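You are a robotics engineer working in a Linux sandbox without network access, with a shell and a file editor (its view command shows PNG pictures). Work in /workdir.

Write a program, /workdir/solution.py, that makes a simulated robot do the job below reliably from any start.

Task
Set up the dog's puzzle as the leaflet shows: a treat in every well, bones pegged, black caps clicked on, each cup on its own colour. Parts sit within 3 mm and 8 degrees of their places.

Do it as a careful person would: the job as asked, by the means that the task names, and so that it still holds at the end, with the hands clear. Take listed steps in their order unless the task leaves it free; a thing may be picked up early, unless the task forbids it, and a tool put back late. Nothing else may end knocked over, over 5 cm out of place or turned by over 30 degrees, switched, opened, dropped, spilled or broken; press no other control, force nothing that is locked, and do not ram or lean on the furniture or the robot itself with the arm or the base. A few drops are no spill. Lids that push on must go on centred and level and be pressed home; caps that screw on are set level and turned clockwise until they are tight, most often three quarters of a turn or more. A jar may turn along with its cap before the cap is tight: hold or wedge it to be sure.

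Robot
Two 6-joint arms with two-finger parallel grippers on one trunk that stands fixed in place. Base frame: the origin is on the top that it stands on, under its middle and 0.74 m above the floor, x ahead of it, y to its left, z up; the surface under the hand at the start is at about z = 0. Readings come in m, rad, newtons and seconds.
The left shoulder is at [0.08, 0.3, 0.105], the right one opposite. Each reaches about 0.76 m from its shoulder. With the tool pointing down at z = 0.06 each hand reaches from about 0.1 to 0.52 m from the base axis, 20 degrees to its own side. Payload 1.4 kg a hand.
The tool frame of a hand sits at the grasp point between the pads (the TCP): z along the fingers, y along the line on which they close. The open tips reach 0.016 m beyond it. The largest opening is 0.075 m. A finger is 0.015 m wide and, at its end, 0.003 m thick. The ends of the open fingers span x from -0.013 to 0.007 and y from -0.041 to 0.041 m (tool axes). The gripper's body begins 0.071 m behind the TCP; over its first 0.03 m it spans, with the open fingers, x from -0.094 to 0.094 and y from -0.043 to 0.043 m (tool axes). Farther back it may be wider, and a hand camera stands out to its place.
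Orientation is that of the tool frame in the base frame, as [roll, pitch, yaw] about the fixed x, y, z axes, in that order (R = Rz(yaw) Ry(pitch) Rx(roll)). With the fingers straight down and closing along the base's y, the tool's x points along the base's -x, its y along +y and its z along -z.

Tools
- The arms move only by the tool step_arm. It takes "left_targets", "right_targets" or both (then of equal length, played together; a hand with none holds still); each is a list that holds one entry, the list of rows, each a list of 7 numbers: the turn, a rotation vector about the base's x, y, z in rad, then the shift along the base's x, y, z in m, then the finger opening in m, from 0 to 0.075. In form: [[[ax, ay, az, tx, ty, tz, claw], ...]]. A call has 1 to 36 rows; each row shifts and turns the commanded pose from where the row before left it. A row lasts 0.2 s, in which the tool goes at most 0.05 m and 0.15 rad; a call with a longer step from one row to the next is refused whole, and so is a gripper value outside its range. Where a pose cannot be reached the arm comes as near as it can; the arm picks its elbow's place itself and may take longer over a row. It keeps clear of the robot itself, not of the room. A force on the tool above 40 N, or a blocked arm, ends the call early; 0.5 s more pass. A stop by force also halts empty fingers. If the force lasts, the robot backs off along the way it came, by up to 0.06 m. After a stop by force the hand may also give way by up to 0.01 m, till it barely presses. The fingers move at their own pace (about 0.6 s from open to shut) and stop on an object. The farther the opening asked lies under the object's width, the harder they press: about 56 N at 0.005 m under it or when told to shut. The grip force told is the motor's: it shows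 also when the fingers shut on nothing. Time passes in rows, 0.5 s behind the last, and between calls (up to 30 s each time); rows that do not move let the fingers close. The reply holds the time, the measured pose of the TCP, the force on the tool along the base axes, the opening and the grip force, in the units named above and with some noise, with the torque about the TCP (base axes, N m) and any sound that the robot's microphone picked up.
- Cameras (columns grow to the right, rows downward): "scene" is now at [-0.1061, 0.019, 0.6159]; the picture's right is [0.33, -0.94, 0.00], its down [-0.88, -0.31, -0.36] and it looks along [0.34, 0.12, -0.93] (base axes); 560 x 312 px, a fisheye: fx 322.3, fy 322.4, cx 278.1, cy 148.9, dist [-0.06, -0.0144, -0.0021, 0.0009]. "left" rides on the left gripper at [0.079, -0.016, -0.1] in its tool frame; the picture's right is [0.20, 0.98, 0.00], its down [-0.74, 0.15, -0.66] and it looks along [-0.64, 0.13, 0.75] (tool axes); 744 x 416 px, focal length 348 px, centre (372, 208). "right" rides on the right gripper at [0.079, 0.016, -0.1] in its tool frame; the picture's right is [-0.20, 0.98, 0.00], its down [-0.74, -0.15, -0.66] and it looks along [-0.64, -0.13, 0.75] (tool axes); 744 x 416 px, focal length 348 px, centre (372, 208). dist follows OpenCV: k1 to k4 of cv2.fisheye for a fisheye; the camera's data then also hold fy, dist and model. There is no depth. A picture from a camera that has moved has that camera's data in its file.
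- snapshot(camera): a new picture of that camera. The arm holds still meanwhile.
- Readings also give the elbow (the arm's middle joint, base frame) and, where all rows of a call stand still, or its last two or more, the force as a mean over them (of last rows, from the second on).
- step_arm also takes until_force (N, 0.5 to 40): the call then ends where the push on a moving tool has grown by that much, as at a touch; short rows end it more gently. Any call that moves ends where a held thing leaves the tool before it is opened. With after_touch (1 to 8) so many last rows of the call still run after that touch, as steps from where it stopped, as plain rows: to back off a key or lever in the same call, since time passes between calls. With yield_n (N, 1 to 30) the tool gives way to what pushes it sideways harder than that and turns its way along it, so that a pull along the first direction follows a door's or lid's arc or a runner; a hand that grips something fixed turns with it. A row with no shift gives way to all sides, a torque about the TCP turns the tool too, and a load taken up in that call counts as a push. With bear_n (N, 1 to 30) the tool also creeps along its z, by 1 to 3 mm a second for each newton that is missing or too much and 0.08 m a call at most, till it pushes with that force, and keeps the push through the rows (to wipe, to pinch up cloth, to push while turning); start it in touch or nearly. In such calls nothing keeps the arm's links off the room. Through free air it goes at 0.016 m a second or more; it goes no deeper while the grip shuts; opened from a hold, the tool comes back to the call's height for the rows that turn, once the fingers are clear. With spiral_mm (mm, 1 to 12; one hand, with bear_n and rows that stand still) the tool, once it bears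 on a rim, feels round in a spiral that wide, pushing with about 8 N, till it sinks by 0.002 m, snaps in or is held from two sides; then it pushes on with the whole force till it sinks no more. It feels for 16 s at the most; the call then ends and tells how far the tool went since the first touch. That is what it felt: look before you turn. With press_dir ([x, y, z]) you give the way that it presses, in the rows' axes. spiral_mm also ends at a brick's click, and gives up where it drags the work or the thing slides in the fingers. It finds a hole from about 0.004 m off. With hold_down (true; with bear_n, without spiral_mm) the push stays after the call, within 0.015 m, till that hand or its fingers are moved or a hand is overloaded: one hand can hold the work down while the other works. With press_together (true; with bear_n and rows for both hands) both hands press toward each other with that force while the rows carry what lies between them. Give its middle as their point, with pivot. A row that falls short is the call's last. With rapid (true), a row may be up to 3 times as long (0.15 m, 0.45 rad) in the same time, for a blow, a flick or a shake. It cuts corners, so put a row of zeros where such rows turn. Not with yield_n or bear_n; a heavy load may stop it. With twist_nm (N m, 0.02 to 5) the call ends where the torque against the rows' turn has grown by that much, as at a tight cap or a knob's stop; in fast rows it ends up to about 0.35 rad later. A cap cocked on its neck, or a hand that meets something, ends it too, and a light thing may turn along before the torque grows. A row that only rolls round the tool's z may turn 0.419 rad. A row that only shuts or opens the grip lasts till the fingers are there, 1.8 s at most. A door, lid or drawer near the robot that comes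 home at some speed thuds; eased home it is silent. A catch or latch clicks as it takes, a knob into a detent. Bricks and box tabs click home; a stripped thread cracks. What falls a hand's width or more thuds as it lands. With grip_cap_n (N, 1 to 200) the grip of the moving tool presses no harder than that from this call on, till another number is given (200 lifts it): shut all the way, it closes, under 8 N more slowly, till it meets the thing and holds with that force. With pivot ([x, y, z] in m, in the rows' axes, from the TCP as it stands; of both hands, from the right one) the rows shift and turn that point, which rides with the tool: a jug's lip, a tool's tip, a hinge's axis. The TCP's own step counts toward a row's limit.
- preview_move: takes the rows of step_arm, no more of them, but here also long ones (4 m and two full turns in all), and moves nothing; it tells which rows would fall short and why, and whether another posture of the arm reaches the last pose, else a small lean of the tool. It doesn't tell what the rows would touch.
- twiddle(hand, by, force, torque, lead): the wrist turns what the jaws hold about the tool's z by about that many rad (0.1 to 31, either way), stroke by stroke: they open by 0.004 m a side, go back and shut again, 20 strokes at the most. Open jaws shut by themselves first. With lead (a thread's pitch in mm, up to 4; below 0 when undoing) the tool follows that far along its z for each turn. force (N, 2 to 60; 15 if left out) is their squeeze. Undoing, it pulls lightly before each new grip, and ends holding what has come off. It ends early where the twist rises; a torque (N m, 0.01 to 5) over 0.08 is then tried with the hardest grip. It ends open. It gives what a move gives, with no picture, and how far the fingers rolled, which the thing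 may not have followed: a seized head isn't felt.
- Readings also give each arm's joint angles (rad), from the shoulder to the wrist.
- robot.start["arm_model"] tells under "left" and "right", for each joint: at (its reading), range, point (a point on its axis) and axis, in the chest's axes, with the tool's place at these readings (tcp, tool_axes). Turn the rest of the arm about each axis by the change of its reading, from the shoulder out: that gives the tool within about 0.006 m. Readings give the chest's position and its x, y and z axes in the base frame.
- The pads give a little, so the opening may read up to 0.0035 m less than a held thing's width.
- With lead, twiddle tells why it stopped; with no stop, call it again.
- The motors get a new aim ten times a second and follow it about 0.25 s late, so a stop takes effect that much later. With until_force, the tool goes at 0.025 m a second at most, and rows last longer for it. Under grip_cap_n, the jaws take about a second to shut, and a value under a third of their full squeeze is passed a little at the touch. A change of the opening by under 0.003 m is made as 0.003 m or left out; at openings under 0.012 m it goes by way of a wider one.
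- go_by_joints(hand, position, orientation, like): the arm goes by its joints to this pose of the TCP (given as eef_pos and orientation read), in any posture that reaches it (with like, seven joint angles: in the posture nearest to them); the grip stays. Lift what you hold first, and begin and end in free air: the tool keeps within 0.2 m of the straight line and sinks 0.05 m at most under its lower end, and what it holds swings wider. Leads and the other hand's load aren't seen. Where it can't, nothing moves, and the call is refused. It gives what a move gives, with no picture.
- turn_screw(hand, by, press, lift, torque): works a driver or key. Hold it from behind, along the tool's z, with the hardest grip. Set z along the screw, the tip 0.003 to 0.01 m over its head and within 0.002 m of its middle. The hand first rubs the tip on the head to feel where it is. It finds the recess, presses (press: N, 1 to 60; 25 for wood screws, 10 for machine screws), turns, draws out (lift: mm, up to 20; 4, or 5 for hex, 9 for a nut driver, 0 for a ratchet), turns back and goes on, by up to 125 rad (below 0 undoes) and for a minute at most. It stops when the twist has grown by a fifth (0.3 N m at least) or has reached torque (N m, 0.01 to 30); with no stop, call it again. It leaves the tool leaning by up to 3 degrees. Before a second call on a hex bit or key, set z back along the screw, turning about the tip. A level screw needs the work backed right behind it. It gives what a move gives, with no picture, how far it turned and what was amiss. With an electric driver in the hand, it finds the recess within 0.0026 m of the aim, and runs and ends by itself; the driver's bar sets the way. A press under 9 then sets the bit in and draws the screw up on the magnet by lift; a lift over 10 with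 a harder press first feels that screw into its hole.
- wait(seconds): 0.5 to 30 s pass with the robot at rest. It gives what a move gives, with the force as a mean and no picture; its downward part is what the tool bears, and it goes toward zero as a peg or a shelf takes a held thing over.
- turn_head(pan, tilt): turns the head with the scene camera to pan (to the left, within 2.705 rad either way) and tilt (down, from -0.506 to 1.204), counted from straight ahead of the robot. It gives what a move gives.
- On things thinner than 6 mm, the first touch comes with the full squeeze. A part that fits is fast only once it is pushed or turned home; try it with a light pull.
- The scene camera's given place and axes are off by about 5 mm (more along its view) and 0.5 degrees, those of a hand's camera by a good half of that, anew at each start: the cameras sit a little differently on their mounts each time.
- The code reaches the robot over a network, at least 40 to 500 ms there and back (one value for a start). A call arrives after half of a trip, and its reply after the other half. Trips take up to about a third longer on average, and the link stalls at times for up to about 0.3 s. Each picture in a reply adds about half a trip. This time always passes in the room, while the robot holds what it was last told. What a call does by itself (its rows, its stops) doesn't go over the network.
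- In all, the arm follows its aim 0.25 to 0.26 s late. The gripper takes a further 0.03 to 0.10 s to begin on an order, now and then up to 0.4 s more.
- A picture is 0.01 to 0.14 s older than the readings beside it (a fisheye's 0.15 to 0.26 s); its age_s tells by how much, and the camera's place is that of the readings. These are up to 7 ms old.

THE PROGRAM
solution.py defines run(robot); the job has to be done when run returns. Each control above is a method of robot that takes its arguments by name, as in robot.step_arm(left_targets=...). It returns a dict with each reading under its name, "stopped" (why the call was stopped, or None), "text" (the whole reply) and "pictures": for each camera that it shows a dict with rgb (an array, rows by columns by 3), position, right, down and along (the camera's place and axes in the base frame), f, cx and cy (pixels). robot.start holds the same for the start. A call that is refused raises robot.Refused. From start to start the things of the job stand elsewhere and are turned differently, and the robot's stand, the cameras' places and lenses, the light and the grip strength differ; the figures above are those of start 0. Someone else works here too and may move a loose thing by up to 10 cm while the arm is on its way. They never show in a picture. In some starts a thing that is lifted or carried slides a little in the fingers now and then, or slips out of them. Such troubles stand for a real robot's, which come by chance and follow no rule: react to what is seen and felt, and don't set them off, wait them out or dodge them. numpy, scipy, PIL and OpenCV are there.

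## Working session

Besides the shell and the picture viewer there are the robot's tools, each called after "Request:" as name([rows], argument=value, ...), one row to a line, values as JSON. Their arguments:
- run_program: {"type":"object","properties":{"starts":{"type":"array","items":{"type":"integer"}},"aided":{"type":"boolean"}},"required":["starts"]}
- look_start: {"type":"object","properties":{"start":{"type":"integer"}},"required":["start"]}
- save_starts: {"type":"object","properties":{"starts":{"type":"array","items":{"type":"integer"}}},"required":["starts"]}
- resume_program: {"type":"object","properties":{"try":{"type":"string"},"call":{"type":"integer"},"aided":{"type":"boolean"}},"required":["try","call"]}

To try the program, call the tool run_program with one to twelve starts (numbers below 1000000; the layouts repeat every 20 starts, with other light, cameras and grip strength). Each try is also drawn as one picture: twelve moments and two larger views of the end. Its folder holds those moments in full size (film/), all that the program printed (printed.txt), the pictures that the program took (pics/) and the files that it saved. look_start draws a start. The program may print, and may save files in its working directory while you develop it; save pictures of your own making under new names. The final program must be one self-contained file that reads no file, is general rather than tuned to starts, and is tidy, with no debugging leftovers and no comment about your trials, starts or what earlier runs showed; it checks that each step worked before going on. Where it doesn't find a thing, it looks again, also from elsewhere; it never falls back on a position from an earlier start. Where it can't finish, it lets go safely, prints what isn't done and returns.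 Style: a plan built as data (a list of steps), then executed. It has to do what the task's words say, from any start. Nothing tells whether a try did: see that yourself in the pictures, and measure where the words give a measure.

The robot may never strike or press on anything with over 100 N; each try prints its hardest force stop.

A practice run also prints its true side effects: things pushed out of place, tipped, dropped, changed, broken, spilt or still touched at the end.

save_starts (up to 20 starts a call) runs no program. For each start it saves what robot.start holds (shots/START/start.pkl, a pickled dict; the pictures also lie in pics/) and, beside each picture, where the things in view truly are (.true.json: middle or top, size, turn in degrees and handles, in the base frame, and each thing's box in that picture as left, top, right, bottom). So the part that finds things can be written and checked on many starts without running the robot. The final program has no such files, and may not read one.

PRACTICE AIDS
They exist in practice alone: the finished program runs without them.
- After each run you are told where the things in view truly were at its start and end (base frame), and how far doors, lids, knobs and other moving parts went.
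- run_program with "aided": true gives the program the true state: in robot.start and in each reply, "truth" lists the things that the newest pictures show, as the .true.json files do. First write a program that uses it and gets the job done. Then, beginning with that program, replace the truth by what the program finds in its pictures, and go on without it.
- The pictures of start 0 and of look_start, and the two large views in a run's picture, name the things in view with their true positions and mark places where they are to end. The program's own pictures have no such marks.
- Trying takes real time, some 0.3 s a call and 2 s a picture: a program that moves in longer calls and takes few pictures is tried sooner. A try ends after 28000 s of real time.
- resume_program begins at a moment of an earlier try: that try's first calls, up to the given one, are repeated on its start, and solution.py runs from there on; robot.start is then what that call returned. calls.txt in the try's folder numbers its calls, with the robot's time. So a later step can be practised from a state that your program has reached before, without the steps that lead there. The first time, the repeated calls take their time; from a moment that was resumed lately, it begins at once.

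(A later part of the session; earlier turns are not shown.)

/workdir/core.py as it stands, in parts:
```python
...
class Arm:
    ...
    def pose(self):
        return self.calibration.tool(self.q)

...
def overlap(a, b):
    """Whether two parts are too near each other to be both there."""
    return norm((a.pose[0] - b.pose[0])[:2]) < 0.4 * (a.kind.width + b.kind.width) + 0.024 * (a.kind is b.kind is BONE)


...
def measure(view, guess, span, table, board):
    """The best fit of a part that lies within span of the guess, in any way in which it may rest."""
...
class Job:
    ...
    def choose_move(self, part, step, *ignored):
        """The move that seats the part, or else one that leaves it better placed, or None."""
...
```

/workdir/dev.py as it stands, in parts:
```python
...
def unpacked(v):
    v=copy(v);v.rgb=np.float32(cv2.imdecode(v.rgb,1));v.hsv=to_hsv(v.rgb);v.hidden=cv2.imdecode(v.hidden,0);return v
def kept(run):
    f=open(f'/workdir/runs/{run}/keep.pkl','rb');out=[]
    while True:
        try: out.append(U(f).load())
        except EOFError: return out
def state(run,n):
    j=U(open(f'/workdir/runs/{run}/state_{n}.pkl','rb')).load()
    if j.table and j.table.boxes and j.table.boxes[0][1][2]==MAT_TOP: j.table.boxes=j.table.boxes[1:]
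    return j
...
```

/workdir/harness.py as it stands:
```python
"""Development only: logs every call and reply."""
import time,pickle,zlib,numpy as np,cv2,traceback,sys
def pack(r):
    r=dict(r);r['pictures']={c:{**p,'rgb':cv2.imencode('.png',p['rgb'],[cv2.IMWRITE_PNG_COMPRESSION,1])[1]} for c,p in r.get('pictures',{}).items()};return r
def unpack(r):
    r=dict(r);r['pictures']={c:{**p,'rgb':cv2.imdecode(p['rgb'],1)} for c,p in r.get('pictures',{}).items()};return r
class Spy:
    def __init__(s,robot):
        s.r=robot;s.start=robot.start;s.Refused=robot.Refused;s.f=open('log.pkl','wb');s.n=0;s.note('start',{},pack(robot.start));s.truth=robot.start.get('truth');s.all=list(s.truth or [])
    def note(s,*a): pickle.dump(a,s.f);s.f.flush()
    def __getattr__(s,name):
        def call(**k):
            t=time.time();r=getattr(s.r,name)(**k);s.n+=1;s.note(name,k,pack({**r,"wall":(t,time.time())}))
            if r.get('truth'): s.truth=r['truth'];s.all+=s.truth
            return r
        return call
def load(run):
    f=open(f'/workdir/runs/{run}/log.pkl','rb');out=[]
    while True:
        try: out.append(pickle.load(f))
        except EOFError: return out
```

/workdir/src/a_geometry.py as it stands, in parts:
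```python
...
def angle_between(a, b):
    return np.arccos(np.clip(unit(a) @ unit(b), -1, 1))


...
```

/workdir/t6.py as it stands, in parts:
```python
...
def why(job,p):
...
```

View /workdir/v/b.png

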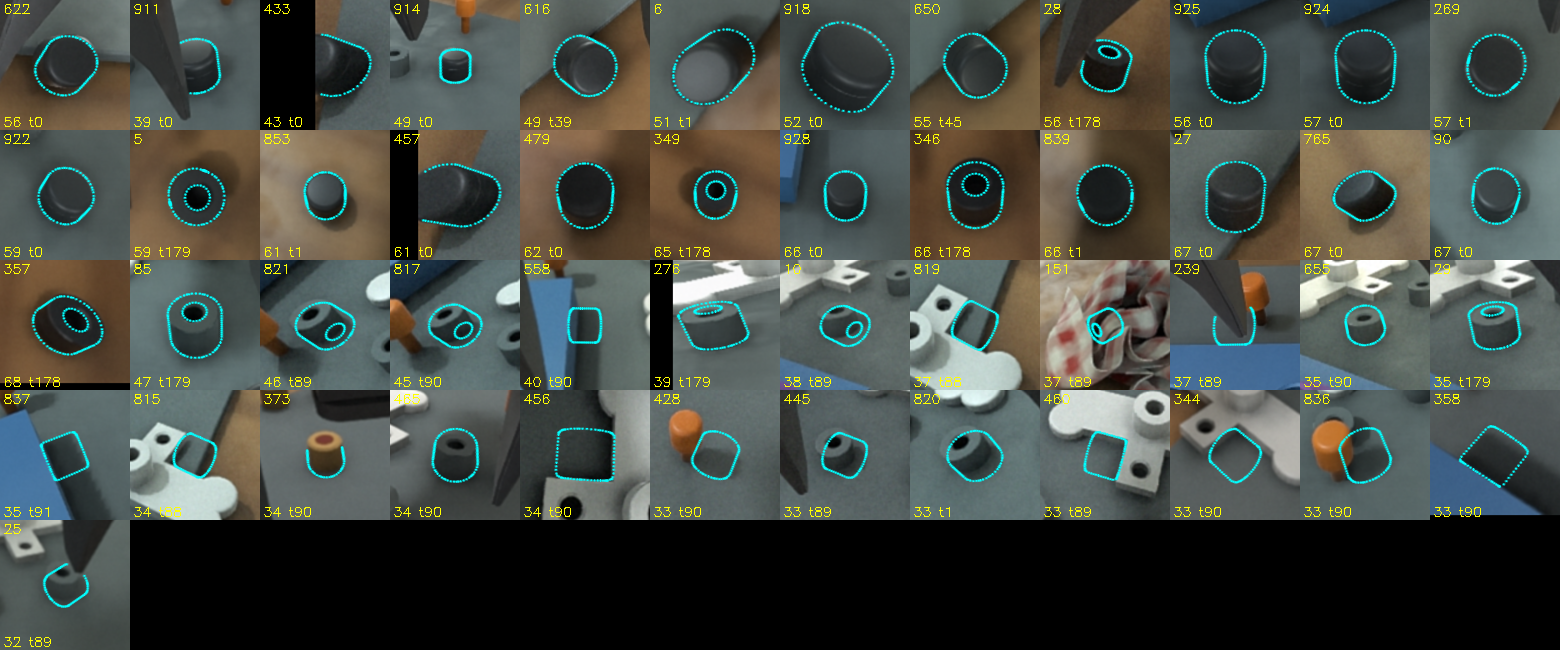

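```bash
cd /workdir; cat > t17.py <<'E'
"""t17.py run n : plan for the part of the inspect at call n"""
from dev import *
import t6,glob
core.log=lambda *a:print(*a) if 'way' in a[0] else 0
for it in sys.argv[1:]:
    r,n=it.split(':');r='020_start'+r if r.isdigit() else r;n=int(n)
    S=max(s for s in (int(f.split('_')[-1][:-4]) for f in glob.glob(f'runs/{r}/state_*.pkl')) if s<=n);job=state(r,S)
    for s in job.plan: s.__dict__.setdefault('placed',False)
    k=[k for k in kept(r) if k[0]=='inspect' and k[1]==n][0];g=k[3][1];p=measure(unpacked(k[2]),g,.006+1.5*g.doubt,job.table,job.board)
    print('==',it,p.kind.name,'%.2f'%p.score,p.pose[0]*1000,'tilt %d sag %.1f'%(np.degrees(p.tilt),p.sag*1000));p.doubt=.002
    job.loose=[o for o in job.loose if not overlap(o,g)]+[p];step=[s for s in job.plan if not s.done and s.kind is p.kind][0]
    for a in job.arms: a.q=Job.PARKED
    m=job.choose_move(p,step)
    if m is None or os.environ.get('WHY'): t6.why(job,p)
    if m: print('   cost %.2f'%m.cost,'leans %d %d'%tuple(np.degrees(angle_between(-x[1][:,2],Z)) for x in (m.take,m.leave)))
E
python3 t17.py 1:325 1:342 5:174 5:195 5:202 18:179 18:184 14:119 14:183 14:177 13:141 15:377 15:379 15:334 3:441 3:356
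```

```text
== 1:325 cap 0.64 [ 141.6 -288.3    9.1] tilt 179 sag -1.0
  way inf after 0 []
  way inf after 3 []
    left 3 0.4 lean 40 camside 1  f:floor 2.5 b:trunk -16.2 self -17 | b:trunk -15.9 self -22 | b:trunk -5.3 self -17 | b:trunk -10.6 self -21 |
    right 35 0.0 lean 0 camside -1  f:floor 5.9 b:trunk -22.2 self -40 | b:trunk -25.2 self -32 | b:trunk -18.8 self -29 | b:trunk -18.7 self -29 |
    right 34 0.0 lean 10 camside -1  f:floor 5.0 b:trunk -36.0 self -29 | b:trunk -27.9 self -30 | b:trunk -8.5 self -25 | b:trunk -9.0 self -26 |
    right 0 0.1 lean 9 camside 1  f:floor 4.9 b:trunk -37.0 self -37 | b:trunk -32.3 self -35 | b:trunk -37.4 self -33 | b:trunk -35.9 self -34 |
    right 33 0.2 lean 20 camside -1  f:floor 4.3 b:trunk -12.3 self -10 | b:trunk -4.3 self -8 | self -5 | self -5 |
    right 1 0.3 lean 19 camside 1  f:floor 3.9 b:trunk -13.2 self -12 | b:trunk -9.8 self -16 | b:trunk -17.0 self -16 | b:trunk -23.0 self -20 |
== 1:342 cap 0.59 [ 150.8 -297.     9.1] tilt 179 sag -1.2
  way inf after 0 []
  way 8.78 after 11 [('r', 32, [219, 179]), ('l', 23, [139, -60]), ('r', 18, [360, -94])]
   cost 2.76 leans 29 39
== 5:174 treat 0.85 [515.7 217.4  11. ] tilt 89 sag 1.7
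  way inf after 3 []
  way inf after 15 []
    left 27 0.1 lean 10 camside 1  f:mat 1.2 b:box0 -24.1 | b:box0 -23.7 | b:box0 -18.6 | b:box0 -21.8 |
    left 28 0.1 lean 20 camside 1  f:mat 1.4 b:box0 -16.3 | b:box0 -5.7 | b:box0 4.8 | b:box0 -1.4 |
    left 29 0.2 lean 30 camside 1  f:mat 0.2 b:col -6.8 | | | |
    left 38 0.4 lean 15 camside -1  f:col -5.3 b:col -7.5 | f:col 2.6 | | |
    left 30 0.4 lean 40 camside 1  f:mat 0.1 b:col -12.4 | b:col -11.9 | | |
    right 29 4.2 lean 52 camside 1  f:floor -9.0 b:box0 -26.2 | f:mat 0.1 b:box0 -14.7 | b:box0 -3.2 | b:box0 -11.3 |
    left 9 0.1 lean 10 camside 1  f:mat -0.5 b:box0 -23.7 | b:box0 -23.7 | b:box0 -17.1 | b:box0 -20.3 |
    left 10 0.1 lean 20 camside 1  f:mat 0.1 b:box0 -14.2 | b:box0 -3.6 | | b:box0 0.7 |
    left 11 0.2 lean 30 camside 1  f:mat 0.1 b:col -6.8 | | | |
    left 36 0.4 lean 15 camside -1  f:col -5.3 b:col -7.5 | f:col 2.6 | | |
    left 12 0.4 lean 40 camside 1  f:mat -1.1 b:col -14.4 | b:col -11.9 | | |
    right 11 4.2 lean 52 camside 1  f:floor -9.0 b:box0 -23.8 | f:mat -0.0 b:box0 -12.3 | b:box0 -0.8 | b:box0 -8.9 |
== 5:195 treat 0.86 [516.5 216.6  11.1] tilt 89 sag 2.8
  way inf after 3 []
  way inf after 15 []
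    left 27 0.0 lean 10 camside 1  f:mat 2.2 b:box0 -24.7 | f:col 4.0 b:box0 -24.8 | b:box0 -17.8 | b:box0 -21.2 |
    left 28 0.1 lean 20 camside 1  f:mat 1.6 b:box0 -15.6 | f:col 4.0 b:box0 -5.0 | b:box0 5.7 | b:box0 -0.8 |
    left 29 0.2 lean 30 camside 1  f:mat 0.6 b:col -8.1 | f:col 4.0 | | |
    left 38 0.3 lean 15 camside -1  f:mat -4.5 b:col -6.5 | f:col 2.6 | | |
    left 39 0.4 lean 15 camside -1  f:col -3.7 b:col -0.8 | f:col 5.8 | | |
    right 29 4.3 lean 52 camside 1  f:floor -8.9 b:box0 -26.0 | f:mat 1.0 b:box0 -14.4 | f:col 4.0 b:box0 -2.9 | b:box0 -11.2 |
    left 9 0.0 lean 10 camside 1  f:mat 0.5 b:box0 -24.7 | f:col 4.0 b:box0 -24.8 | b:box0 -16.3 | b:box0 -19.7 |
    left 10 0.1 lean 20 camside 1  f:mat 1.1 b:box0 -13.5 | f:col 4.0 b:box0 -2.9 | | b:box0 1.3 |
    left 11 0.2 lean 30 camside 1  f:mat 0.1 b:col -8.2 | f:col 4.0 | | |
    left 36 0.3 lean 15 camside -1  f:mat -4.5 b:col -6.5 | f:col 2.6 | | |
    left 37 0.4 lean 15 camside -1  f:col -3.7 b:col -0.8 | f:col 5.8 | | |
    right 11 4.3 lean 52 camside 1  f:floor -9.0 b:box0 -23.6 | f:mat -0.0 b:box0 -12.0 | f:col 4.0 b:col -0.9 | f:col 5.3 b:box0 -8.8 |
== 5:202 treat 0.83 [516.3 214.6  11. ] tilt 90 sag 3.3
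  way 3.10 after 2 [('l', 12, [252, 8])]
  way 3.10 after 1 [('l', 12, [252, 8])]
   cost 3.10 leans 39 50
== 18:179 treat 0.65 [509.3 322.8  11.2] tilt 91 sag 1.6
  way 5.85 after 2 [('l', 12, [256, 181])]
  way 5.85 after 7 [('l', 12, [256, 181])]
   cost 5.85 leans 38 50
== 18:184 treat 0.75 [507.5 322.4  11.1] tilt 90 sag 1.5
  way inf after 2 []
  way inf after 6 []
    left 27 0.0 lean 9 camside 1  f:mat -3.9 b:box0 -24.7 | b:box0 -15.8 | b:box0 -7.0 | b:box0 -9.9 |
    left 28 0.1 lean 19 camside 1  f:mat -4.9 b:box0 -4.4 | f:col 5.7 b:box0 6.0 | | |
    left 29 0.2 lean 29 camside 1  f:mat -4.9 b:col -3.6 | f:col 2.2 | | |
    left 30 0.4 lean 39 camside 1  f:col -6.8 b:col -9.4 | f:col -1.9 b:col 2.4 | f:col 3.1 | |
    left 9 0.0 lean 9 camside 1  f:mat -3.9 b:box0 -23.1 | b:box0 -14.3 | b:box0 -5.4 | b:box0 -8.3 |
    left 10 0.1 lean 19 camside 1  f:mat -4.9 b:box0 -2.3 | f:col 4.1 | | |
    left 11 0.2 lean 29 camside 1  f:mat -5.7 b:col -3.5 | f:col 0.6 | f:col 5.2 | |
    left 12 0.4 lean 39 camside 1  f:col -8.2 b:col -9.3 | f:col -1.8 b:col 0.3 | f:col 1.7 | |
== 14:119 treat 0.90 [114.1 217.6  11.1] tilt 89 sag 0.2
  way inf after 2 []
  way inf after 55 []
    left 37 0.0 lean 0 camside 1  f:trunk -4.4 b:trunk -23.1 self -42 | f:trunk -0.2 b:trunk -25.5 self -32 | f:trunk 1.9 b:trunk -14.3 self -27 | f:trunk 2.1 b:trunk -14.2 self -27 |
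    left 36 0.0 lean 0 camside 1  f:trunk -5.3 b:trunk -22.9 self -43 | f:trunk -1.2 b:trunk -25.5 self -32 | f:trunk 0.9 b:trunk -19.7 self -29 | f:trunk 1.0 b:trunk -19.6 self -29 |
    left 25 0.1 lean 9 camside -1  f:mat 1.3 self -3 | self -6 | self -6 | self -9 |
    left 24 0.1 lean 19 camside -1  f:mat -0.5 self 8 | self 4 | self 7 | self 1 |
    left 26 0.1 lean 0 camside 1  f:mat 3.1 b:trunk 3.6 self -18 | b:trunk 4.1 self -14 | b:trunk 5.1 self -18 | b:trunk 5.2 self -18 |
    right 38 0.2 lean 30 camside 1  f:trunk -4.9 b:trunk -0.3 self -7 | f:trunk -0.2 b:trunk 5.1 self -4 | f:trunk 2.6 self -1 | f:trunk 1.9 self -2 |
    right 39 0.2 lean 30 camside 1  f:trunk -2.7 b:trunk 2.9 self -6 | f:trunk 1.1 self -3 | f:trunk 3.6 self 1 | f:trunk 2.9 self 2 |
    right 26 0.6 lean 15 camside 1  f:mat 0.4 self 9 | self 10 | self 13 | self 12 |
    right 27 0.6 lean 18 camside 1  f:floor -0.2 b:trunk 4.0 self -1 | f:trunk 4.1 self 1 | self 4 | self 7 |
    right 28 0.7 lean 25 camside 1  f:trunk -2.7 b:trunk -1.0 self -5 | f:trunk -0.3 self -3 | f:trunk 2.5 self 2 | self 1 |
    left 39 0.0 lean 0 camside -1  f:trunk -4.4 b:trunk -23.1 self -42 | f:trunk -0.2 b:trunk -25.5 self -32 | f:trunk 1.9 b:trunk -14.3 self -27 | f:trunk 2.1 b:trunk -14.2 self -27 |
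    left 38 0.0 lean 0 camside -1  f:trunk -5.3 b:trunk -22.9 self -43 | f:trunk -1.2 b:trunk -25.5 self -32 | f:trunk 0.9 b:trunk -19.7 self -29 | f:trunk 1.0 b:trunk -19.6 self -29 |
    left 7 0.1 lean 9 camside -1  f:mat 2.8 self -6 | self -9 | self -8 | self -11 |
    left 6 0.1 lean 19 camside -1  f:mat 2.8 self 4 | self 1 | self 4 | self -2 |
    left 8 0.1 lean 0 camside 1  f:trunk 5.6 b:trunk -1.5 self -24 | b:trunk -0.9 self -18 | b:trunk -0.2 self -24 | b:trunk -0.0 self -23 |
    right 36 0.2 lean 30 camside 1  f:trunk -4.9 b:trunk -0.3 self -7 | f:trunk -0.2 b:trunk 5.1 self -4 | f:trunk 2.6 self -1 | f:trunk 1.9 self -2 |
    right 37 0.2 lean 30 camside 1  f:trunk -2.7 b:trunk 2.9 self -6 | f:trunk 1.1 self -3 | f:trunk 3.6 self 1 | f:trunk 2.9 self 2 |
    right 8 0.6 lean 15 camside 1  f:floor 0.9 self 2 | self 3 | self 7 | self 6 |
    right 9 0.6 lean 18 camside 1  f:floor -0.2 b:trunk 2.7 self -3 | f:trunk 2.5 self -1 | f:trunk 5.1 self 3 | self 6 |
    right 10 0.7 lean 25 camside 1  f:trunk -4.6 b:trunk -1.1 self -7 | f:trunk -2.4 self -5 | f:trunk 0.9 self -0 | self 1 |
== 14:183 treat 0.93 [114.4 217.4  11.1] tilt 89 sag 0.2
  way inf after 3 []
  way inf after 55 []
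    left 37 0.0 lean 0 camside 1  f:trunk -4.4 b:trunk -22.5 self -42 | f:trunk 0.1 b:trunk -24.8 self -32 | f:trunk 2.2 b:trunk -13.9 self -27 | f:trunk 2.4 b:trunk -13.8 self -27 |
    left 36 0.0 lean 0 camside 1  f:trunk -5.0 b:trunk -22.3 self -43 | f:trunk -0.9 b:trunk -24.8 self -32 | f:trunk 1.2 b:trunk -19.2 self -28 | f:trunk 1.3 b:trunk -19.1 self -28 |
    left 25 0.1 lean 9 camside -1  f:mat 1.3 self -2 | self -6 | self -5 | self -8 |
    left 24 0.1 lean 19 camside -1  f:mat -0.5 self 8 | self 5 | self 8 | self 1 |
    left 26 0.1 lean 0 camside 1  f:mat 3.0 b:trunk 4.3 self -18 | b:trunk 4.8 self -14 | b:trunk 5.8 self -17 | b:trunk 5.9 self -17 |
    right 38 0.2 lean 30 camside 1  f:trunk -4.8 b:trunk -0.0 self -7 | f:trunk 0.1 b:trunk 5.4 self -4 | f:trunk 2.8 self -1 | f:trunk 2.1 self -2 |
    right 39 0.2 lean 30 camside 1  f:trunk -2.5 b:trunk 3.2 self -5 | f:trunk 1.4 self -3 | f:trunk 3.8 self 1 | f:trunk 3.1 self 2 |
    right 26 0.6 lean 15 camside 1  f:mat 0.2 self 10 | self 11 | self 13 | self 13 |
    right 27 0.6 lean 18 camside 1  f:floor -0.2 b:trunk 4.3 self -1 | f:trunk 4.5 self 1 | self 5 | self 8 |
    right 28 0.7 lean 25 camside 1  f:trunk -2.7 b:trunk -1.0 self -5 | f:trunk 0.1 self -2 | f:trunk 2.8 self 2 | self 2 |
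    left 39 0.0 lean 0 camside -1  f:trunk -4.4 b:trunk -22.5 self -42 | f:trunk 0.1 b:trunk -24.8 self -32 | f:trunk 2.2 b:trunk -13.9 self -27 | f:trunk 2.4 b:trunk -13.8 self -27 |
    left 38 0.0 lean 0 camside -1  f:trunk -5.0 b:trunk -22.3 self -43 | f:trunk -0.9 b:trunk -24.8 self -32 | f:trunk 1.2 b:trunk -19.2 self -28 | f:trunk 1.3 b:trunk -19.1 self -28 |
    left 7 0.1 lean 9 camside -1  f:mat 2.7 self -5 | self -8 | self -8 | self -11 |
    left 6 0.1 lean 19 camside -1  f:mat 2.7 self 5 | self 2 | self 4 | self -2 |
    left 8 0.1 lean 0 camside 1  f:floor 6.0 b:trunk -0.9 self -23 | b:trunk -0.3 self -17 | b:trunk 0.5 self -23 | b:trunk 0.6 self -23 |
    right 36 0.2 lean 30 camside 1  f:trunk -4.8 b:trunk -0.0 self -7 | f:trunk 0.1 b:trunk 5.4 self -4 | f:trunk 2.8 self -1 | f:trunk 2.1 self -2 |
    right 37 0.2 lean 30 camside 1  f:trunk -2.5 b:trunk 3.2 self -5 | f:trunk 1.4 self -3 | f:trunk 3.8 self 1 | f:trunk 3.1 self 2 |
    right 8 0.6 lean 15 camside 1  f:floor 0.9 self 2 | self 4 | self 7 | self 7 |
    right 9 0.6 lean 18 camside 1  f:floor -0.2 b:trunk 3.0 self -3 | f:trunk 2.8 self -1 | f:trunk 5.4 self 3 | self 6 |
    right 26 0.7 lean 15 camside -1  f:trunk -12.1 b:trunk 4.5 self -14 | f:trunk -3.3 self -5 | f:trunk 5.9 self 4 | f:trunk 4.9 self 1 |
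== 14:177 treat 1.03 [429.6 399.1   9.2] tilt 0 sag -2.3
  way 1.42 after 7 [('l', 18, [207, 49])]
   cost 1.42 leans 9 10
== 13:141 treat 0.67 [182.8 129.   11.5] tilt 93 sag 1.1
  way inf after 4 []
  way 3.25 after 7 [('l', 11, [239, 39]), ('r', 18, [201, -245])]
   cost 1.29 leans 33 35
== 15:377 cap 0.71 [  82.7 -555.2    9.3] tilt 177 sag -0.9
  way inf after 0 []
  way 6.53 after 6 [('r', 32, [179, -580]), ('r', 23, [179, -580]), ('r', 17, [308, -353])]
   cost 1.17 leans 28 39
== 15:379 cap 0.20 [  87.2 -556.8   10. ] tilt 173 sag -2.1
  way inf after 0 []
  way 6.41 after 10 [('r', 3, [179, -500]), ('r', 23, [179, -580]), ('r', 17, [308, -353])]
   cost 1.13 leans 33 29
== 15:334 cap 0.31 [ 254.  -547.7   18.2] tilt 178 sag 0.7
  way inf after 0 []
  way 6.54 after 14 [('r', 3, [179, -520]), ('r', 23, [279, -560]), ('r', 17, [309, -217])]
   cost 1.27 leans 41 29
== 3:441 peg 0.74 [ 414.4 -230.4   28.1] tilt 179 sag -0.1
  way inf after 0 []
  way inf after 0 []
    left 4 1.6 lean 50 camside 1  f:mat 2.2 b:col -13.5 | f:col 5.0 b:box1 -13.2 | b:col -2.1 | b:col -0.3 |
    right 35 0.0 lean 0 camside 1  f:mat 5.9 | | | |
    right 0 0.0 lean 10 camside 1  f:mat 4.8 | | | |
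    right 1 0.1 lean 20 camside 1  f:mat 3.8 | | | |
    right 34 0.1 lean 9 camside -1  f:col 3.4 | f:col 4.9 | | |
    right 33 0.2 lean 20 camside -1  f:col 2.9 b:col 3.8 | f:col 4.7 | | |
== 3:356 peg 0.73 [ 244.7 -284.6   18.1] tilt 90 sag 0.3
  way inf after 0 []
  way 9.75 after 16 [('r', 26, [299, -380]), ('r', 13, [324, -98])]
   cost 1.05 leans 0 0
```

```bash
cd /workdir; ls; ls src; wc -l src/*.py; cat build.sh; cat solution.py
```

```text
X.pkl
__pycache__
bd.py
bfit.py
build.sh
bund.py
cam.py
ck.py
core.py
cp.py
cp2.py
cr.py
cr2.py
crop.py
dev.py
dim2.py
dims.py
ds.py
ed.py
err.py
err2.py
ev.py
ev2.py
ev3.py
ffit.py
g1.py
harness.py
hb.py
hc.py
hs.py
ins.py
jd.py
k0.py
k1.py
kin.py
kv.py
kv2.py
kv3.py
lay.py
lay2.py
lg.sh
lk.py
mont.py
nb.py
pics
pr.py
pr2.py
rm.py
rp.py
runs
selfm.py
shots
show.py
sl.py
solution.py
src
start0
surv.py
surv2.py
sv.py
sv2.py
t.py
t10.py
t11.py
t12.py
t13.py
t14.py
t15.py
t16.py
t17.py
t2.py
t3.py
t4.py
t5.py
t6.py
t7.py
t8.py
t9.py
tab.py
tm.py
v
wr.py
x_close.py
x_full.py
x_gather.py
x_probe.py
x_survey.py
a_geometry.py
b_vision.py
bb_shapes.py
c_arm.py
d_survey.py
e_room.py
f_moves.py
g_job.py
   195 src/a_geometry.py
   333 src/b_vision.py
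   145 src/bb_shapes.py
   238 src/c_arm.py
   421 src/d_survey.py
    89 src/e_room.py
   256 src/f_moves.py
   650 src/g_job.py
  2327 total
#!/bin/bash
cd /workdir; cat $(LC_ALL=C ls src/*.py) > core.py
import sys;sys.path.insert(0,'/workdir')
import dev
def run(robot): dev.run(robot,LIMIT=6500)
```

```bash
cd /workdir; cat src/e_room.py src/f_moves.py
```

```text
# ------------------------------------------------------------------------------- keeping clear

def strewn(corners, spacing):
    """Points along a chain of corners."""
    corners = np.array(corners, float)
    return np.vstack([np.linspace(a, b, int(norm(b - a) / spacing) + 2) for a, b in zip(corners, corners[1:])])


SHADOW_ROOM = 0.004     # the least room that is reckoned round a thing which may not be there
FAR_TIP, FAR_KINK = BACK_TIP * [0, 1, 1] - X * 0.0079, BACK_KINK * [0, 1, 1] - X * 0.029
FINGER_POINTS = np.vstack([strewn(edge, 0.008) for edge in (
    [PAD_ROOT_NEAR, PAD_TIP_NEAR, PAD_TIP_FAR, PAD_ROOT_FAR],
    [BACK_HEEL, BACK_ROOT, BACK_KINK, BACK_TIP, FAR_TIP, FAR_KINK, BACK_ROOT - X * 0.058, BACK_HEEL - X * 0.065],
    [(BACK_TIP + FAR_TIP) / 2, (BACK_KINK + FAR_KINK) / 2, BACK_ROOT - X * 0.03])])
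BODY_POINTS = np.array([*product(np.linspace(-0.094, 0.01, 6), np.linspace(-0.06, 0.06, 6), [-0.071]),
                        *product([-0.102], np.linspace(-0.06, 0.06, 5), [-0.06]),
                        *product((-0.096, -0.044, 0.012), (-0.06, 0.0, 0.06), [-0.1]),
                        *product((0.062, 0.096), (-0.032, 0.0, 0.032), (-0.087, -0.122)),
                        *product((-0.09, 0.03), (-0.04, 0.04), (-0.16, -0.2))])


def hand_points(gap):
    return np.vstack([on_finger(FINGER_POINTS, 1, gap), on_finger(FINGER_POINTS, -1, gap), BODY_POINTS])


def to_segment(points, a, b):
    along = np.clip((points - a) @ (b - a) / ((b - a) @ (b - a)), 0, 1)
    return norm(points - a - along[..., None] * (b - a))


def outside(*excesses):
    """Distance to a solid from how far a point lies beyond each of its bounds; below 0 inside."""
    return np.sqrt(sum(np.maximum(e, 0) ** 2 for e in excesses)) + np.minimum(np.maximum.reduce(excesses), 0)


def to_box(points, box):
    return outside(*(np.abs(carry(inverse(box[0]), points)) - box[1]).T)


@dataclass
class Room:
    """What stands in the way: columns (as of a part), boxes (pose, half sizes), rods (a, b, radius), and the mat's box."""
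    columns: np.ndarray
    boxes: list
    rods: list = ()
    mat: tuple = None

    def distances(self, points, floor=0.0, reach=0.04):
        """How far each point is from the nearest thing but the mat; columns beyond the reach may be left out."""
        nearest = points[:, 2] - floor
        for box in self.boxes:
            nearest = np.minimum(nearest, to_box(points, box))
        for a, b, radius in self.rods:
            nearest = np.minimum(nearest, to_segment(points, a, b) - radius)
        radii = reach + self.columns[:, 2:3]
        near = self.columns[((self.columns[:, :2] + radii > points[:, :2].min(0))
                             & (self.columns[:, :2] - radii < points[:, :2].max(0))).all(1)]
        low = points[:, 2] < near[:, 3].max(initial=-1) + reach
        if low.any():
            x, y, z = points[low].T[:, :, None]
            gaps = outside(np.hypot(x - near[:, 0], y - near[:, 1]) - near[:, 2], z - near[:, 3])
            gaps = np.where(near[:, 4], gaps, np.maximum(gaps, SHADOW_ROOM))
            nearest[low] = np.minimum(nearest[low], gaps.min(1))
        return nearest


TRUNK = Room(np.array([[0, 0, 0.048, 0.048, True]] + [[*arm_base(hand)[:2], 0.03, 0.1, True] for hand in SIDE]),
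             [((arm_base(hand) * [1, 1, 0], np.eye(3)), np.array([0.033, 0.102, 0.054])) for hand in SIDE],
             [(np.array([0.016, 0.0, 0.05]), np.array([-0.192, 0.0, 0.5]), 0.024)]
             + [(arm_base(hand) + Z * 0.02, arm_base(hand) + Z * 0.03, 0.04) for hand in SIDE])
SHELL_POINTS = {hand: np.array([*product(np.linspace(-0.091, 0, 7), np.linspace(-0.061, 0.061, 5), (-0.06, -0.1)),
                                *product((0.074, 0.091), np.array([-0.03, -0.018, -0.007]) * side, (-0.105, -0.133)),
                                *product((-0.088, -0.035), (-0.04, 0.04), (-0.13, -0.16, -0.2))]) for hand, side in SIDE.items()}


def room_to_spare(room, arm, q, points):
    """The distances from points of the tool to the room and the trunk, and to the mat."""
    points = carry(arm.calibration.tool(q), points)
    return np.minimum(room.distances(points), TRUNK.distances(points, floor=-1)), to_box(points, room.mat)


def room_to_itself(hand, q, gap):
    """How far the hand is from where the robot, which goes by its readings, keeps it clear of itself."""
    pose, (base, shoulder, elbow, *_), axes = links(hand, q)
    points = carry(pose, np.vstack([on_finger(FINGER_POINTS, 1, gap), on_finger(FINGER_POINTS, -1, gap), SHELL_POINTS[hand]]))
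    inner = 0.019 * np.cross(axes[1], unit(elbow - shoulder))
    return min(TRUNK.distances(points, floor=-1).min() - 0.006,
               to_segment(points, shoulder + inner, elbow + inner).min() - 0.034,
               norm(points - (0.35 * base + 0.65 * shoulder + Z * 0.0245)).min() - 0.048)


# --------------------------------------------------------------------------- grasps and routes

FINGER_PLAY = 0.012
RISE = 0.04     # how far the hand lifts a part before it travels
HOVER = 0.012   # how far above the board's fittings a part arrives


class Grasps:
    """Ways to grip a part: tool poses in the part's frame, by grasp and by spin round the axis of a round part.

    Each option is a tool pose, the part's width there, and a cost.
    """

    def __init__(self, kind, options):
        points, axes, self.widths, self.costs = map(np.array, zip(*options))
        spins = np.array([about_z(a) for a in np.arange(24 if kind.round else 1) * np.pi / 12])
        self.points, self.axes = np.einsum("sij,gj->gsi", spins, points), spins @ axes[:, None]


def grasp_options(kind):
    yaws = np.arange(1 if kind.round else 24) * np.pi / 12
    for pitch, yaw in product(np.radians(range(-170, 181, 10) if kind.round else range(-20, 41, 10)), yaws):
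        axes = tool_axes(yaw, pitch)
        drop = max(axes[2] @ (PAD - corner) for corner in (PAD_TIP_NEAR, PAD_TIP_FAR))
        height, width = (kind.floor + drop, kind.width) if abs(pitch) < 1.7 else kind.waist
        yield Z * height - axes @ PAD, axes, width, 0.4 * min(abs(pitch - 0.15), 1.0) ** 2
    for side, (short, cost) in product((1, -1) if kind in (TREAT, CAP) else (), ((0.0, 0.2), (0.007, 0.6))):
        axes = about_x(side * np.pi / 2)
        yield -axes @ (PAD + Z * short), axes, 2 * kind.half, cost


GRASPS = {kind: Grasps(kind, grasp_options(kind)) for kind in KIT}


def backed_off(tool, distance):
    """The tool pose moved away from a part, halfway between straight up and back along the fingers."""
    return shifted(tool, unit(Z - tool[1][:, 2]) * distance)


def tightness(spare, least, enough):
    """Grows from 0 toward 1 as the room to spare shrinks, and is inf below the least."""
    return np.where(spare < least, np.inf, np.maximum(1 - spare / enough, 0) ** 2)


def crowding(arm, room, tool, gap, rise):
    """How tight the room is for the open hand at a pose and on its way there. A fingertip may brush the mat's edge."""
    points, cost = hand_points(gap), 0.0
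    is_finger = points[:, 2] > -0.03
    for pose in (tool, shifted(tool, Z * 0.005), backed_off(tool, RISE / 2), backed_off(tool, RISE), shifted(tool, Z * rise)):
        q = arm.joints(pose)
        if q is None:
            return np.inf
        spare, over_mat = room_to_spare(room, arm, q, points)
        cost = max(cost, tightness(spare[is_finger].min(), 0.0015, 0.0015 if pose is tool else 0.008) * 4
                   + tightness(over_mat[is_finger].min(), -0.006, 0.002) * 0.25
                   + tightness(np.minimum(spare, over_mat)[~is_finger].min(), SHADOW_ROOM, 0.018) * 2.5
                   + tightness(room_to_itself(arm.hand, q, gap), 0.008, 0.025) * 4)
        if cost == np.inf:
            break
    return cost


class Station:
    """A pose at which a part is to be taken or let go, and what each grasp costs there.

    A cost is only a lower bound until tool() has checked the room for that grasp.
    """
    SOFT_MARGINS = np.array([0.3, 0.3, 0.5, 0.25, 0.3, 0.35])

    def __init__(self, grasps, pose, room, floor=0.0, rest=None, step=None):
        self.grasps, self.pose, self.room, self.floor, self.rest, self.step = grasps, pose, room, floor, rest, step
        self.rise = step.entry - step.fall + HOVER if step else RISE
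        self.tables, self.tools = {}, {}

    def table(self, arm):
        """By grasp and spin, the arm's strain and its sum with the nearness of the floor; by grasp, the cost."""
        if arm not in self.tables:
            points, axes = carry(self.pose, self.grasps.points), self.pose[1] @ self.grasps.axes
            lean, most = np.arccos(np.clip(-axes[..., 2, 2], -1, 1)), self.step.lean if self.step else 1.1
            strains, upright = np.full(lean.shape, np.inf), lean < most
            points, axes, lean = points[upright], axes[upright], lean[upright]
            strains[upright] = 0.5 * lean**2 + (lean / most) ** 4 + 6 * axes[:, 2, 1] ** 2 + self.strain(arm, points, axes)
            if self.step:
                strains[upright] += 2 * tightness(axes[:, 2] @ unit(CAMERA_MOUNT[arm.hand][0] - PAD), 0.2, 0.55)
            bounds = strains.copy()
            bounds[upright] += tightness(points[:, 2] + (axes[:, 2] @ BODY_POINTS.T).min(1) - self.floor, SHADOW_ROOM, 0.018) * 2.5
            self.tables[arm] = strains, bounds, bounds.min(1)
        return self.tables[arm]

    def strain(self, arm, points, axes):
        """How awkward tool poses are for an arm, at the part and above it. It likes to stay as it is."""
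        values, cost = arm.calibration.values, 0.0
        for up in (0, self.rise):
            q = solve_joints(arm.hand, (points + Z * up - values[Calibration.STAND], axes)) - values[Calibration.ZERO]
            cost += tightness(joint_margins(q), 0.09, self.SOFT_MARGINS).sum(1) + 0.04 * np.nan_to_num(q[:, 5]) ** 2
            cost += 3 * sum(np.abs(q - refused).max(1) < 0.25 for refused in arm.refused)
        if norm(arm.pose[0] - self.pose[0]) < 0.08:
            cost -= 0.7 * (np.einsum("nij,ij", axes, arm.pose[1]) > 1 + 2 * np.cos(0.3))
        return cost

    def costs(self, arm):
        return self.table(arm)[2]

    def tool(self, arm, grasp):
        """The tool pose of a grasp at its best spin."""
        if (arm, grasp) not in self.tools:
            (strains, bounds, costs), best = self.table(arm), (np.inf, None)
            for spin in np.argsort(bounds[grasp]):
                if bounds[grasp, spin] >= best[0]:
                    break
                tool = chain(self.pose, (self.grasps.points[grasp, spin], self.grasps.axes[grasp, spin]))
                cost = strains[grasp, spin] + crowding(arm, self.room, tool, self.grasps.widths[grasp] + FINGER_PLAY, self.rise)
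                best = min(best, (max(cost, bounds[grasp, spin]), tool), key=lambda option: option[0])
            costs[grasp], self.tools[arm, grasp] = best
        return self.tools[arm, grasp]


@dataclass
class Move:
    """Taking a part at one station and letting it go at another."""
    arm: Arm
    grasp: int
    source: Station
    goal: Station

    @property
    def take(self):
        return self.source.tool(self.arm, self.grasp)

    @property
    def leave(self):
        return self.goal.tool(self.arm, self.grasp)

    @property
    def width(self):
        return self.source.grasps.widths[self.grasp]

    @property
    def cost(self):
        if self.take is None or self.leave is None:
            return np.inf
        return (self.source.costs(self.arm) + self.source.grasps.costs + self.goal.costs(self.arm))[self.grasp]


def likeliest_way(arms, sources, goal, stopovers):
    """The moves to the goal that are cheapest as far as is known: their cost, their tolls, and the moves.

    A stopover is a station to let go at, the station at which the part then rests, and a toll.
    """
    def costs(stations):
        return np.array([[station.costs(arm) for arm in arms] for station in stations])

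    leaves, takes, tolls = zip((goal, goal, 0.0), *stopovers)
    leaving, taking = costs(leaves), costs(takes) + goal.grasps.costs
    to_go = leaving[0]
    for _ in range(3):
        after = np.append(0.0, (tolls + (taking + to_go).min((1, 2)))[1:])
        to_go = (leaving + after[:, None, None]).min(0)
    least, toll, moves = (costs(sources) + goal.grasps.costs + to_go).min(), 0.0, []
    while least < np.inf and not (moves and moves[-1].goal is goal):
        totals = costs(sources) + goal.grasps.costs + to_go
        source, arm, grasp = np.unravel_index(totals.argmin(), totals.shape)
        stop = (leaving[:, arm, grasp] + after).argmin()
        moves.append(Move(arms[arm], grasp, sources[source], leaves[stop]))
        sources, toll = [takes[stop]], toll + tolls[stop]
    return least, toll, moves


def best_way(arms, sources, goal, stopovers=()):
    """The cost and the moves of a cheap way to the goal for which there is room."""
    best = np.inf, []
    for tried in range(600):
        least, cost, moves = likeliest_way(arms, sources, goal, stopovers)
        if least >= best[0] - 0.005 * tried:
            break
        for move in moves:
            cost += move.cost if cost < best[0] else np.inf
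        best = min(best, (cost, moves), key=lambda way: way[0])
    log('  way %.2f after %d' % (best[0], tried), [(m.arm.hand[0], int(m.grasp), np.int32(m.goal.pose[0][:2] * 1000).tolist()) for m in best[1]])  #D
    return best


def viewpoints(arm, target, least):
    """Postures in which the hand camera sees a point beyond the fingers, from no nearer than least.

    Gives the joints, the camera's places, and how poor each view is.
    """
    grid = np.meshgrid(np.arange(-0.9, 0.95, 0.15), np.arange(0.13, 0.52, 0.04), (0.1, 0.135, 0.17, 0.22, 0.28),
                       np.arange(-1.8, 1.85, 0.3), np.arange(-0.45, 0.95, 0.15))
    aside, radius, height, yaw, lean = (values.ravel() for values in grid)
    base, values, mount = arm_base(arm.hand), arm.calibration.values, arm.calibration.mount
    bearing = heading(target - base) + aside
    positions = base * [1, 1, 0] + level(bearing) * radius[:, None] + Z * height[:, None]
    axes = Rotation.from_euler("ZY", np.stack([bearing + yaw, np.pi - lean], 1)).as_matrix()
    eyes = positions + axes @ mount[0]
    local = np.einsum("nij,ni->nj", axes, target - eyes) @ mount[1]
    off_centre = norm((local[:, :2] / np.maximum(local[:, 2:], 0.01) - [0, -0.24]) * [1, 3.5])
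    q = solve_joints(arm.hand, (positions - values[Calibration.STAND], axes)) - values[Calibration.ZERO]
    good = (off_centre < 0.6) & (norm(local) > least) & (joint_margins(q).min(1) > 0.15) & (q[:, 0] < 1.9)
    slant = 1 - unit(eyes - target)[:, 2]
    return q[good], eyes[good], (norm(local) + 0.08 * off_centre + 0.02 * np.abs(q[:, 5]) + 0.6 * slant**2)[good]


def is_roomy(arm, q, room):
    return min(np.min(room_to_spare(room, arm, q, hand_points(FULL_GAP))), room_to_itself(arm.hand, q, FULL_GAP)) > 0.035


def tucked(arm, bearing, radius=0.27, height=0.2, lean=0.33):
    """The joints with the hand drawn in and up; the bearing counts outward from straight ahead."""
    yaw = bearing * SIDE[arm.hand]
    return arm.joints((arm_base(arm.hand) * [1, 1, 0] + level(yaw) * radius + Z * height, tool_axes(yaw, lean)))


def ways_out(arm, q):
    """Chains of stops that lead up and away from a posture."""
    position, axes = arm.calibration.tool(q)
    across = level(heading(position - arm_base(arm.hand)) - np.pi / 2)
    raised = (arm.joints((position + Z * 0.05, turn(across * lean) @ axes), 0.05) for lean in np.arange(0, 0.7, 0.1))
    raised = [stop for stop in raised if stop is not None][:1]
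    bearing = max(-q[0], -1.2)
    tucks = [tucked(arm, bearing), tucked(arm, bearing, 0.35, 0.23, 0.7)]
    ways = [[], raised] + [[stop, np.append(0.9, stop[1:])] for stop in raised if stop[0] > 1.2]
    return ways + [way + [tuck] for tuck in tucks if tuck is not None for way in ways]


def route(arm, goal, room):
    """The stops of a short way to the goal's joints that keeps the hand and what it holds well clear."""
    def spare(q):
        return min(np.min(room_to_spare(room, arm, q, points)), room_to_itself(arm.hand, q, gap) - 0.004)

    def leg(a, b):
        key = a.tobytes() + b.tobytes()
        if key not in legs:
            length = np.abs(a - b) @ [0.3, 0.3, 0.3, 0.2, 0.15, 0.08]
            spares = np.array([spare(q) for q in np.linspace(a, b, int(length / 0.02) + 3)[1:]])
            legs[key] = length + 0.03 + 0.5 * tightness(spares, least, 0.03).sum()
        return legs[key]

    def cost(stops):
        return sum(map(leg, [arm.q] + stops, stops))

    gap = max(arm.gap, arm.opening)
    points = hand_points(gap)
    if arm.held:
        corners = arm.held.kind.shape.corners
        points = np.vstack([points, carry(arm.held.pose, corners[::len(corners) // 60])])
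    legs, least = {}, min(0.008, spare(arm.q) - 0.002, spare(goal) - 0.002)
    best = [goal]
    if cost(best) > 0.25:
        best = min((out + back[::-1] + [goal] for out in ways_out(arm, arm.q) for back in ways_out(arm, goal)), key=cost)
    if cost(best) == np.inf:
        arm.refused.append(goal)
        raise NoWay(f"the {arm.hand} arm has no free way")
    return best
```

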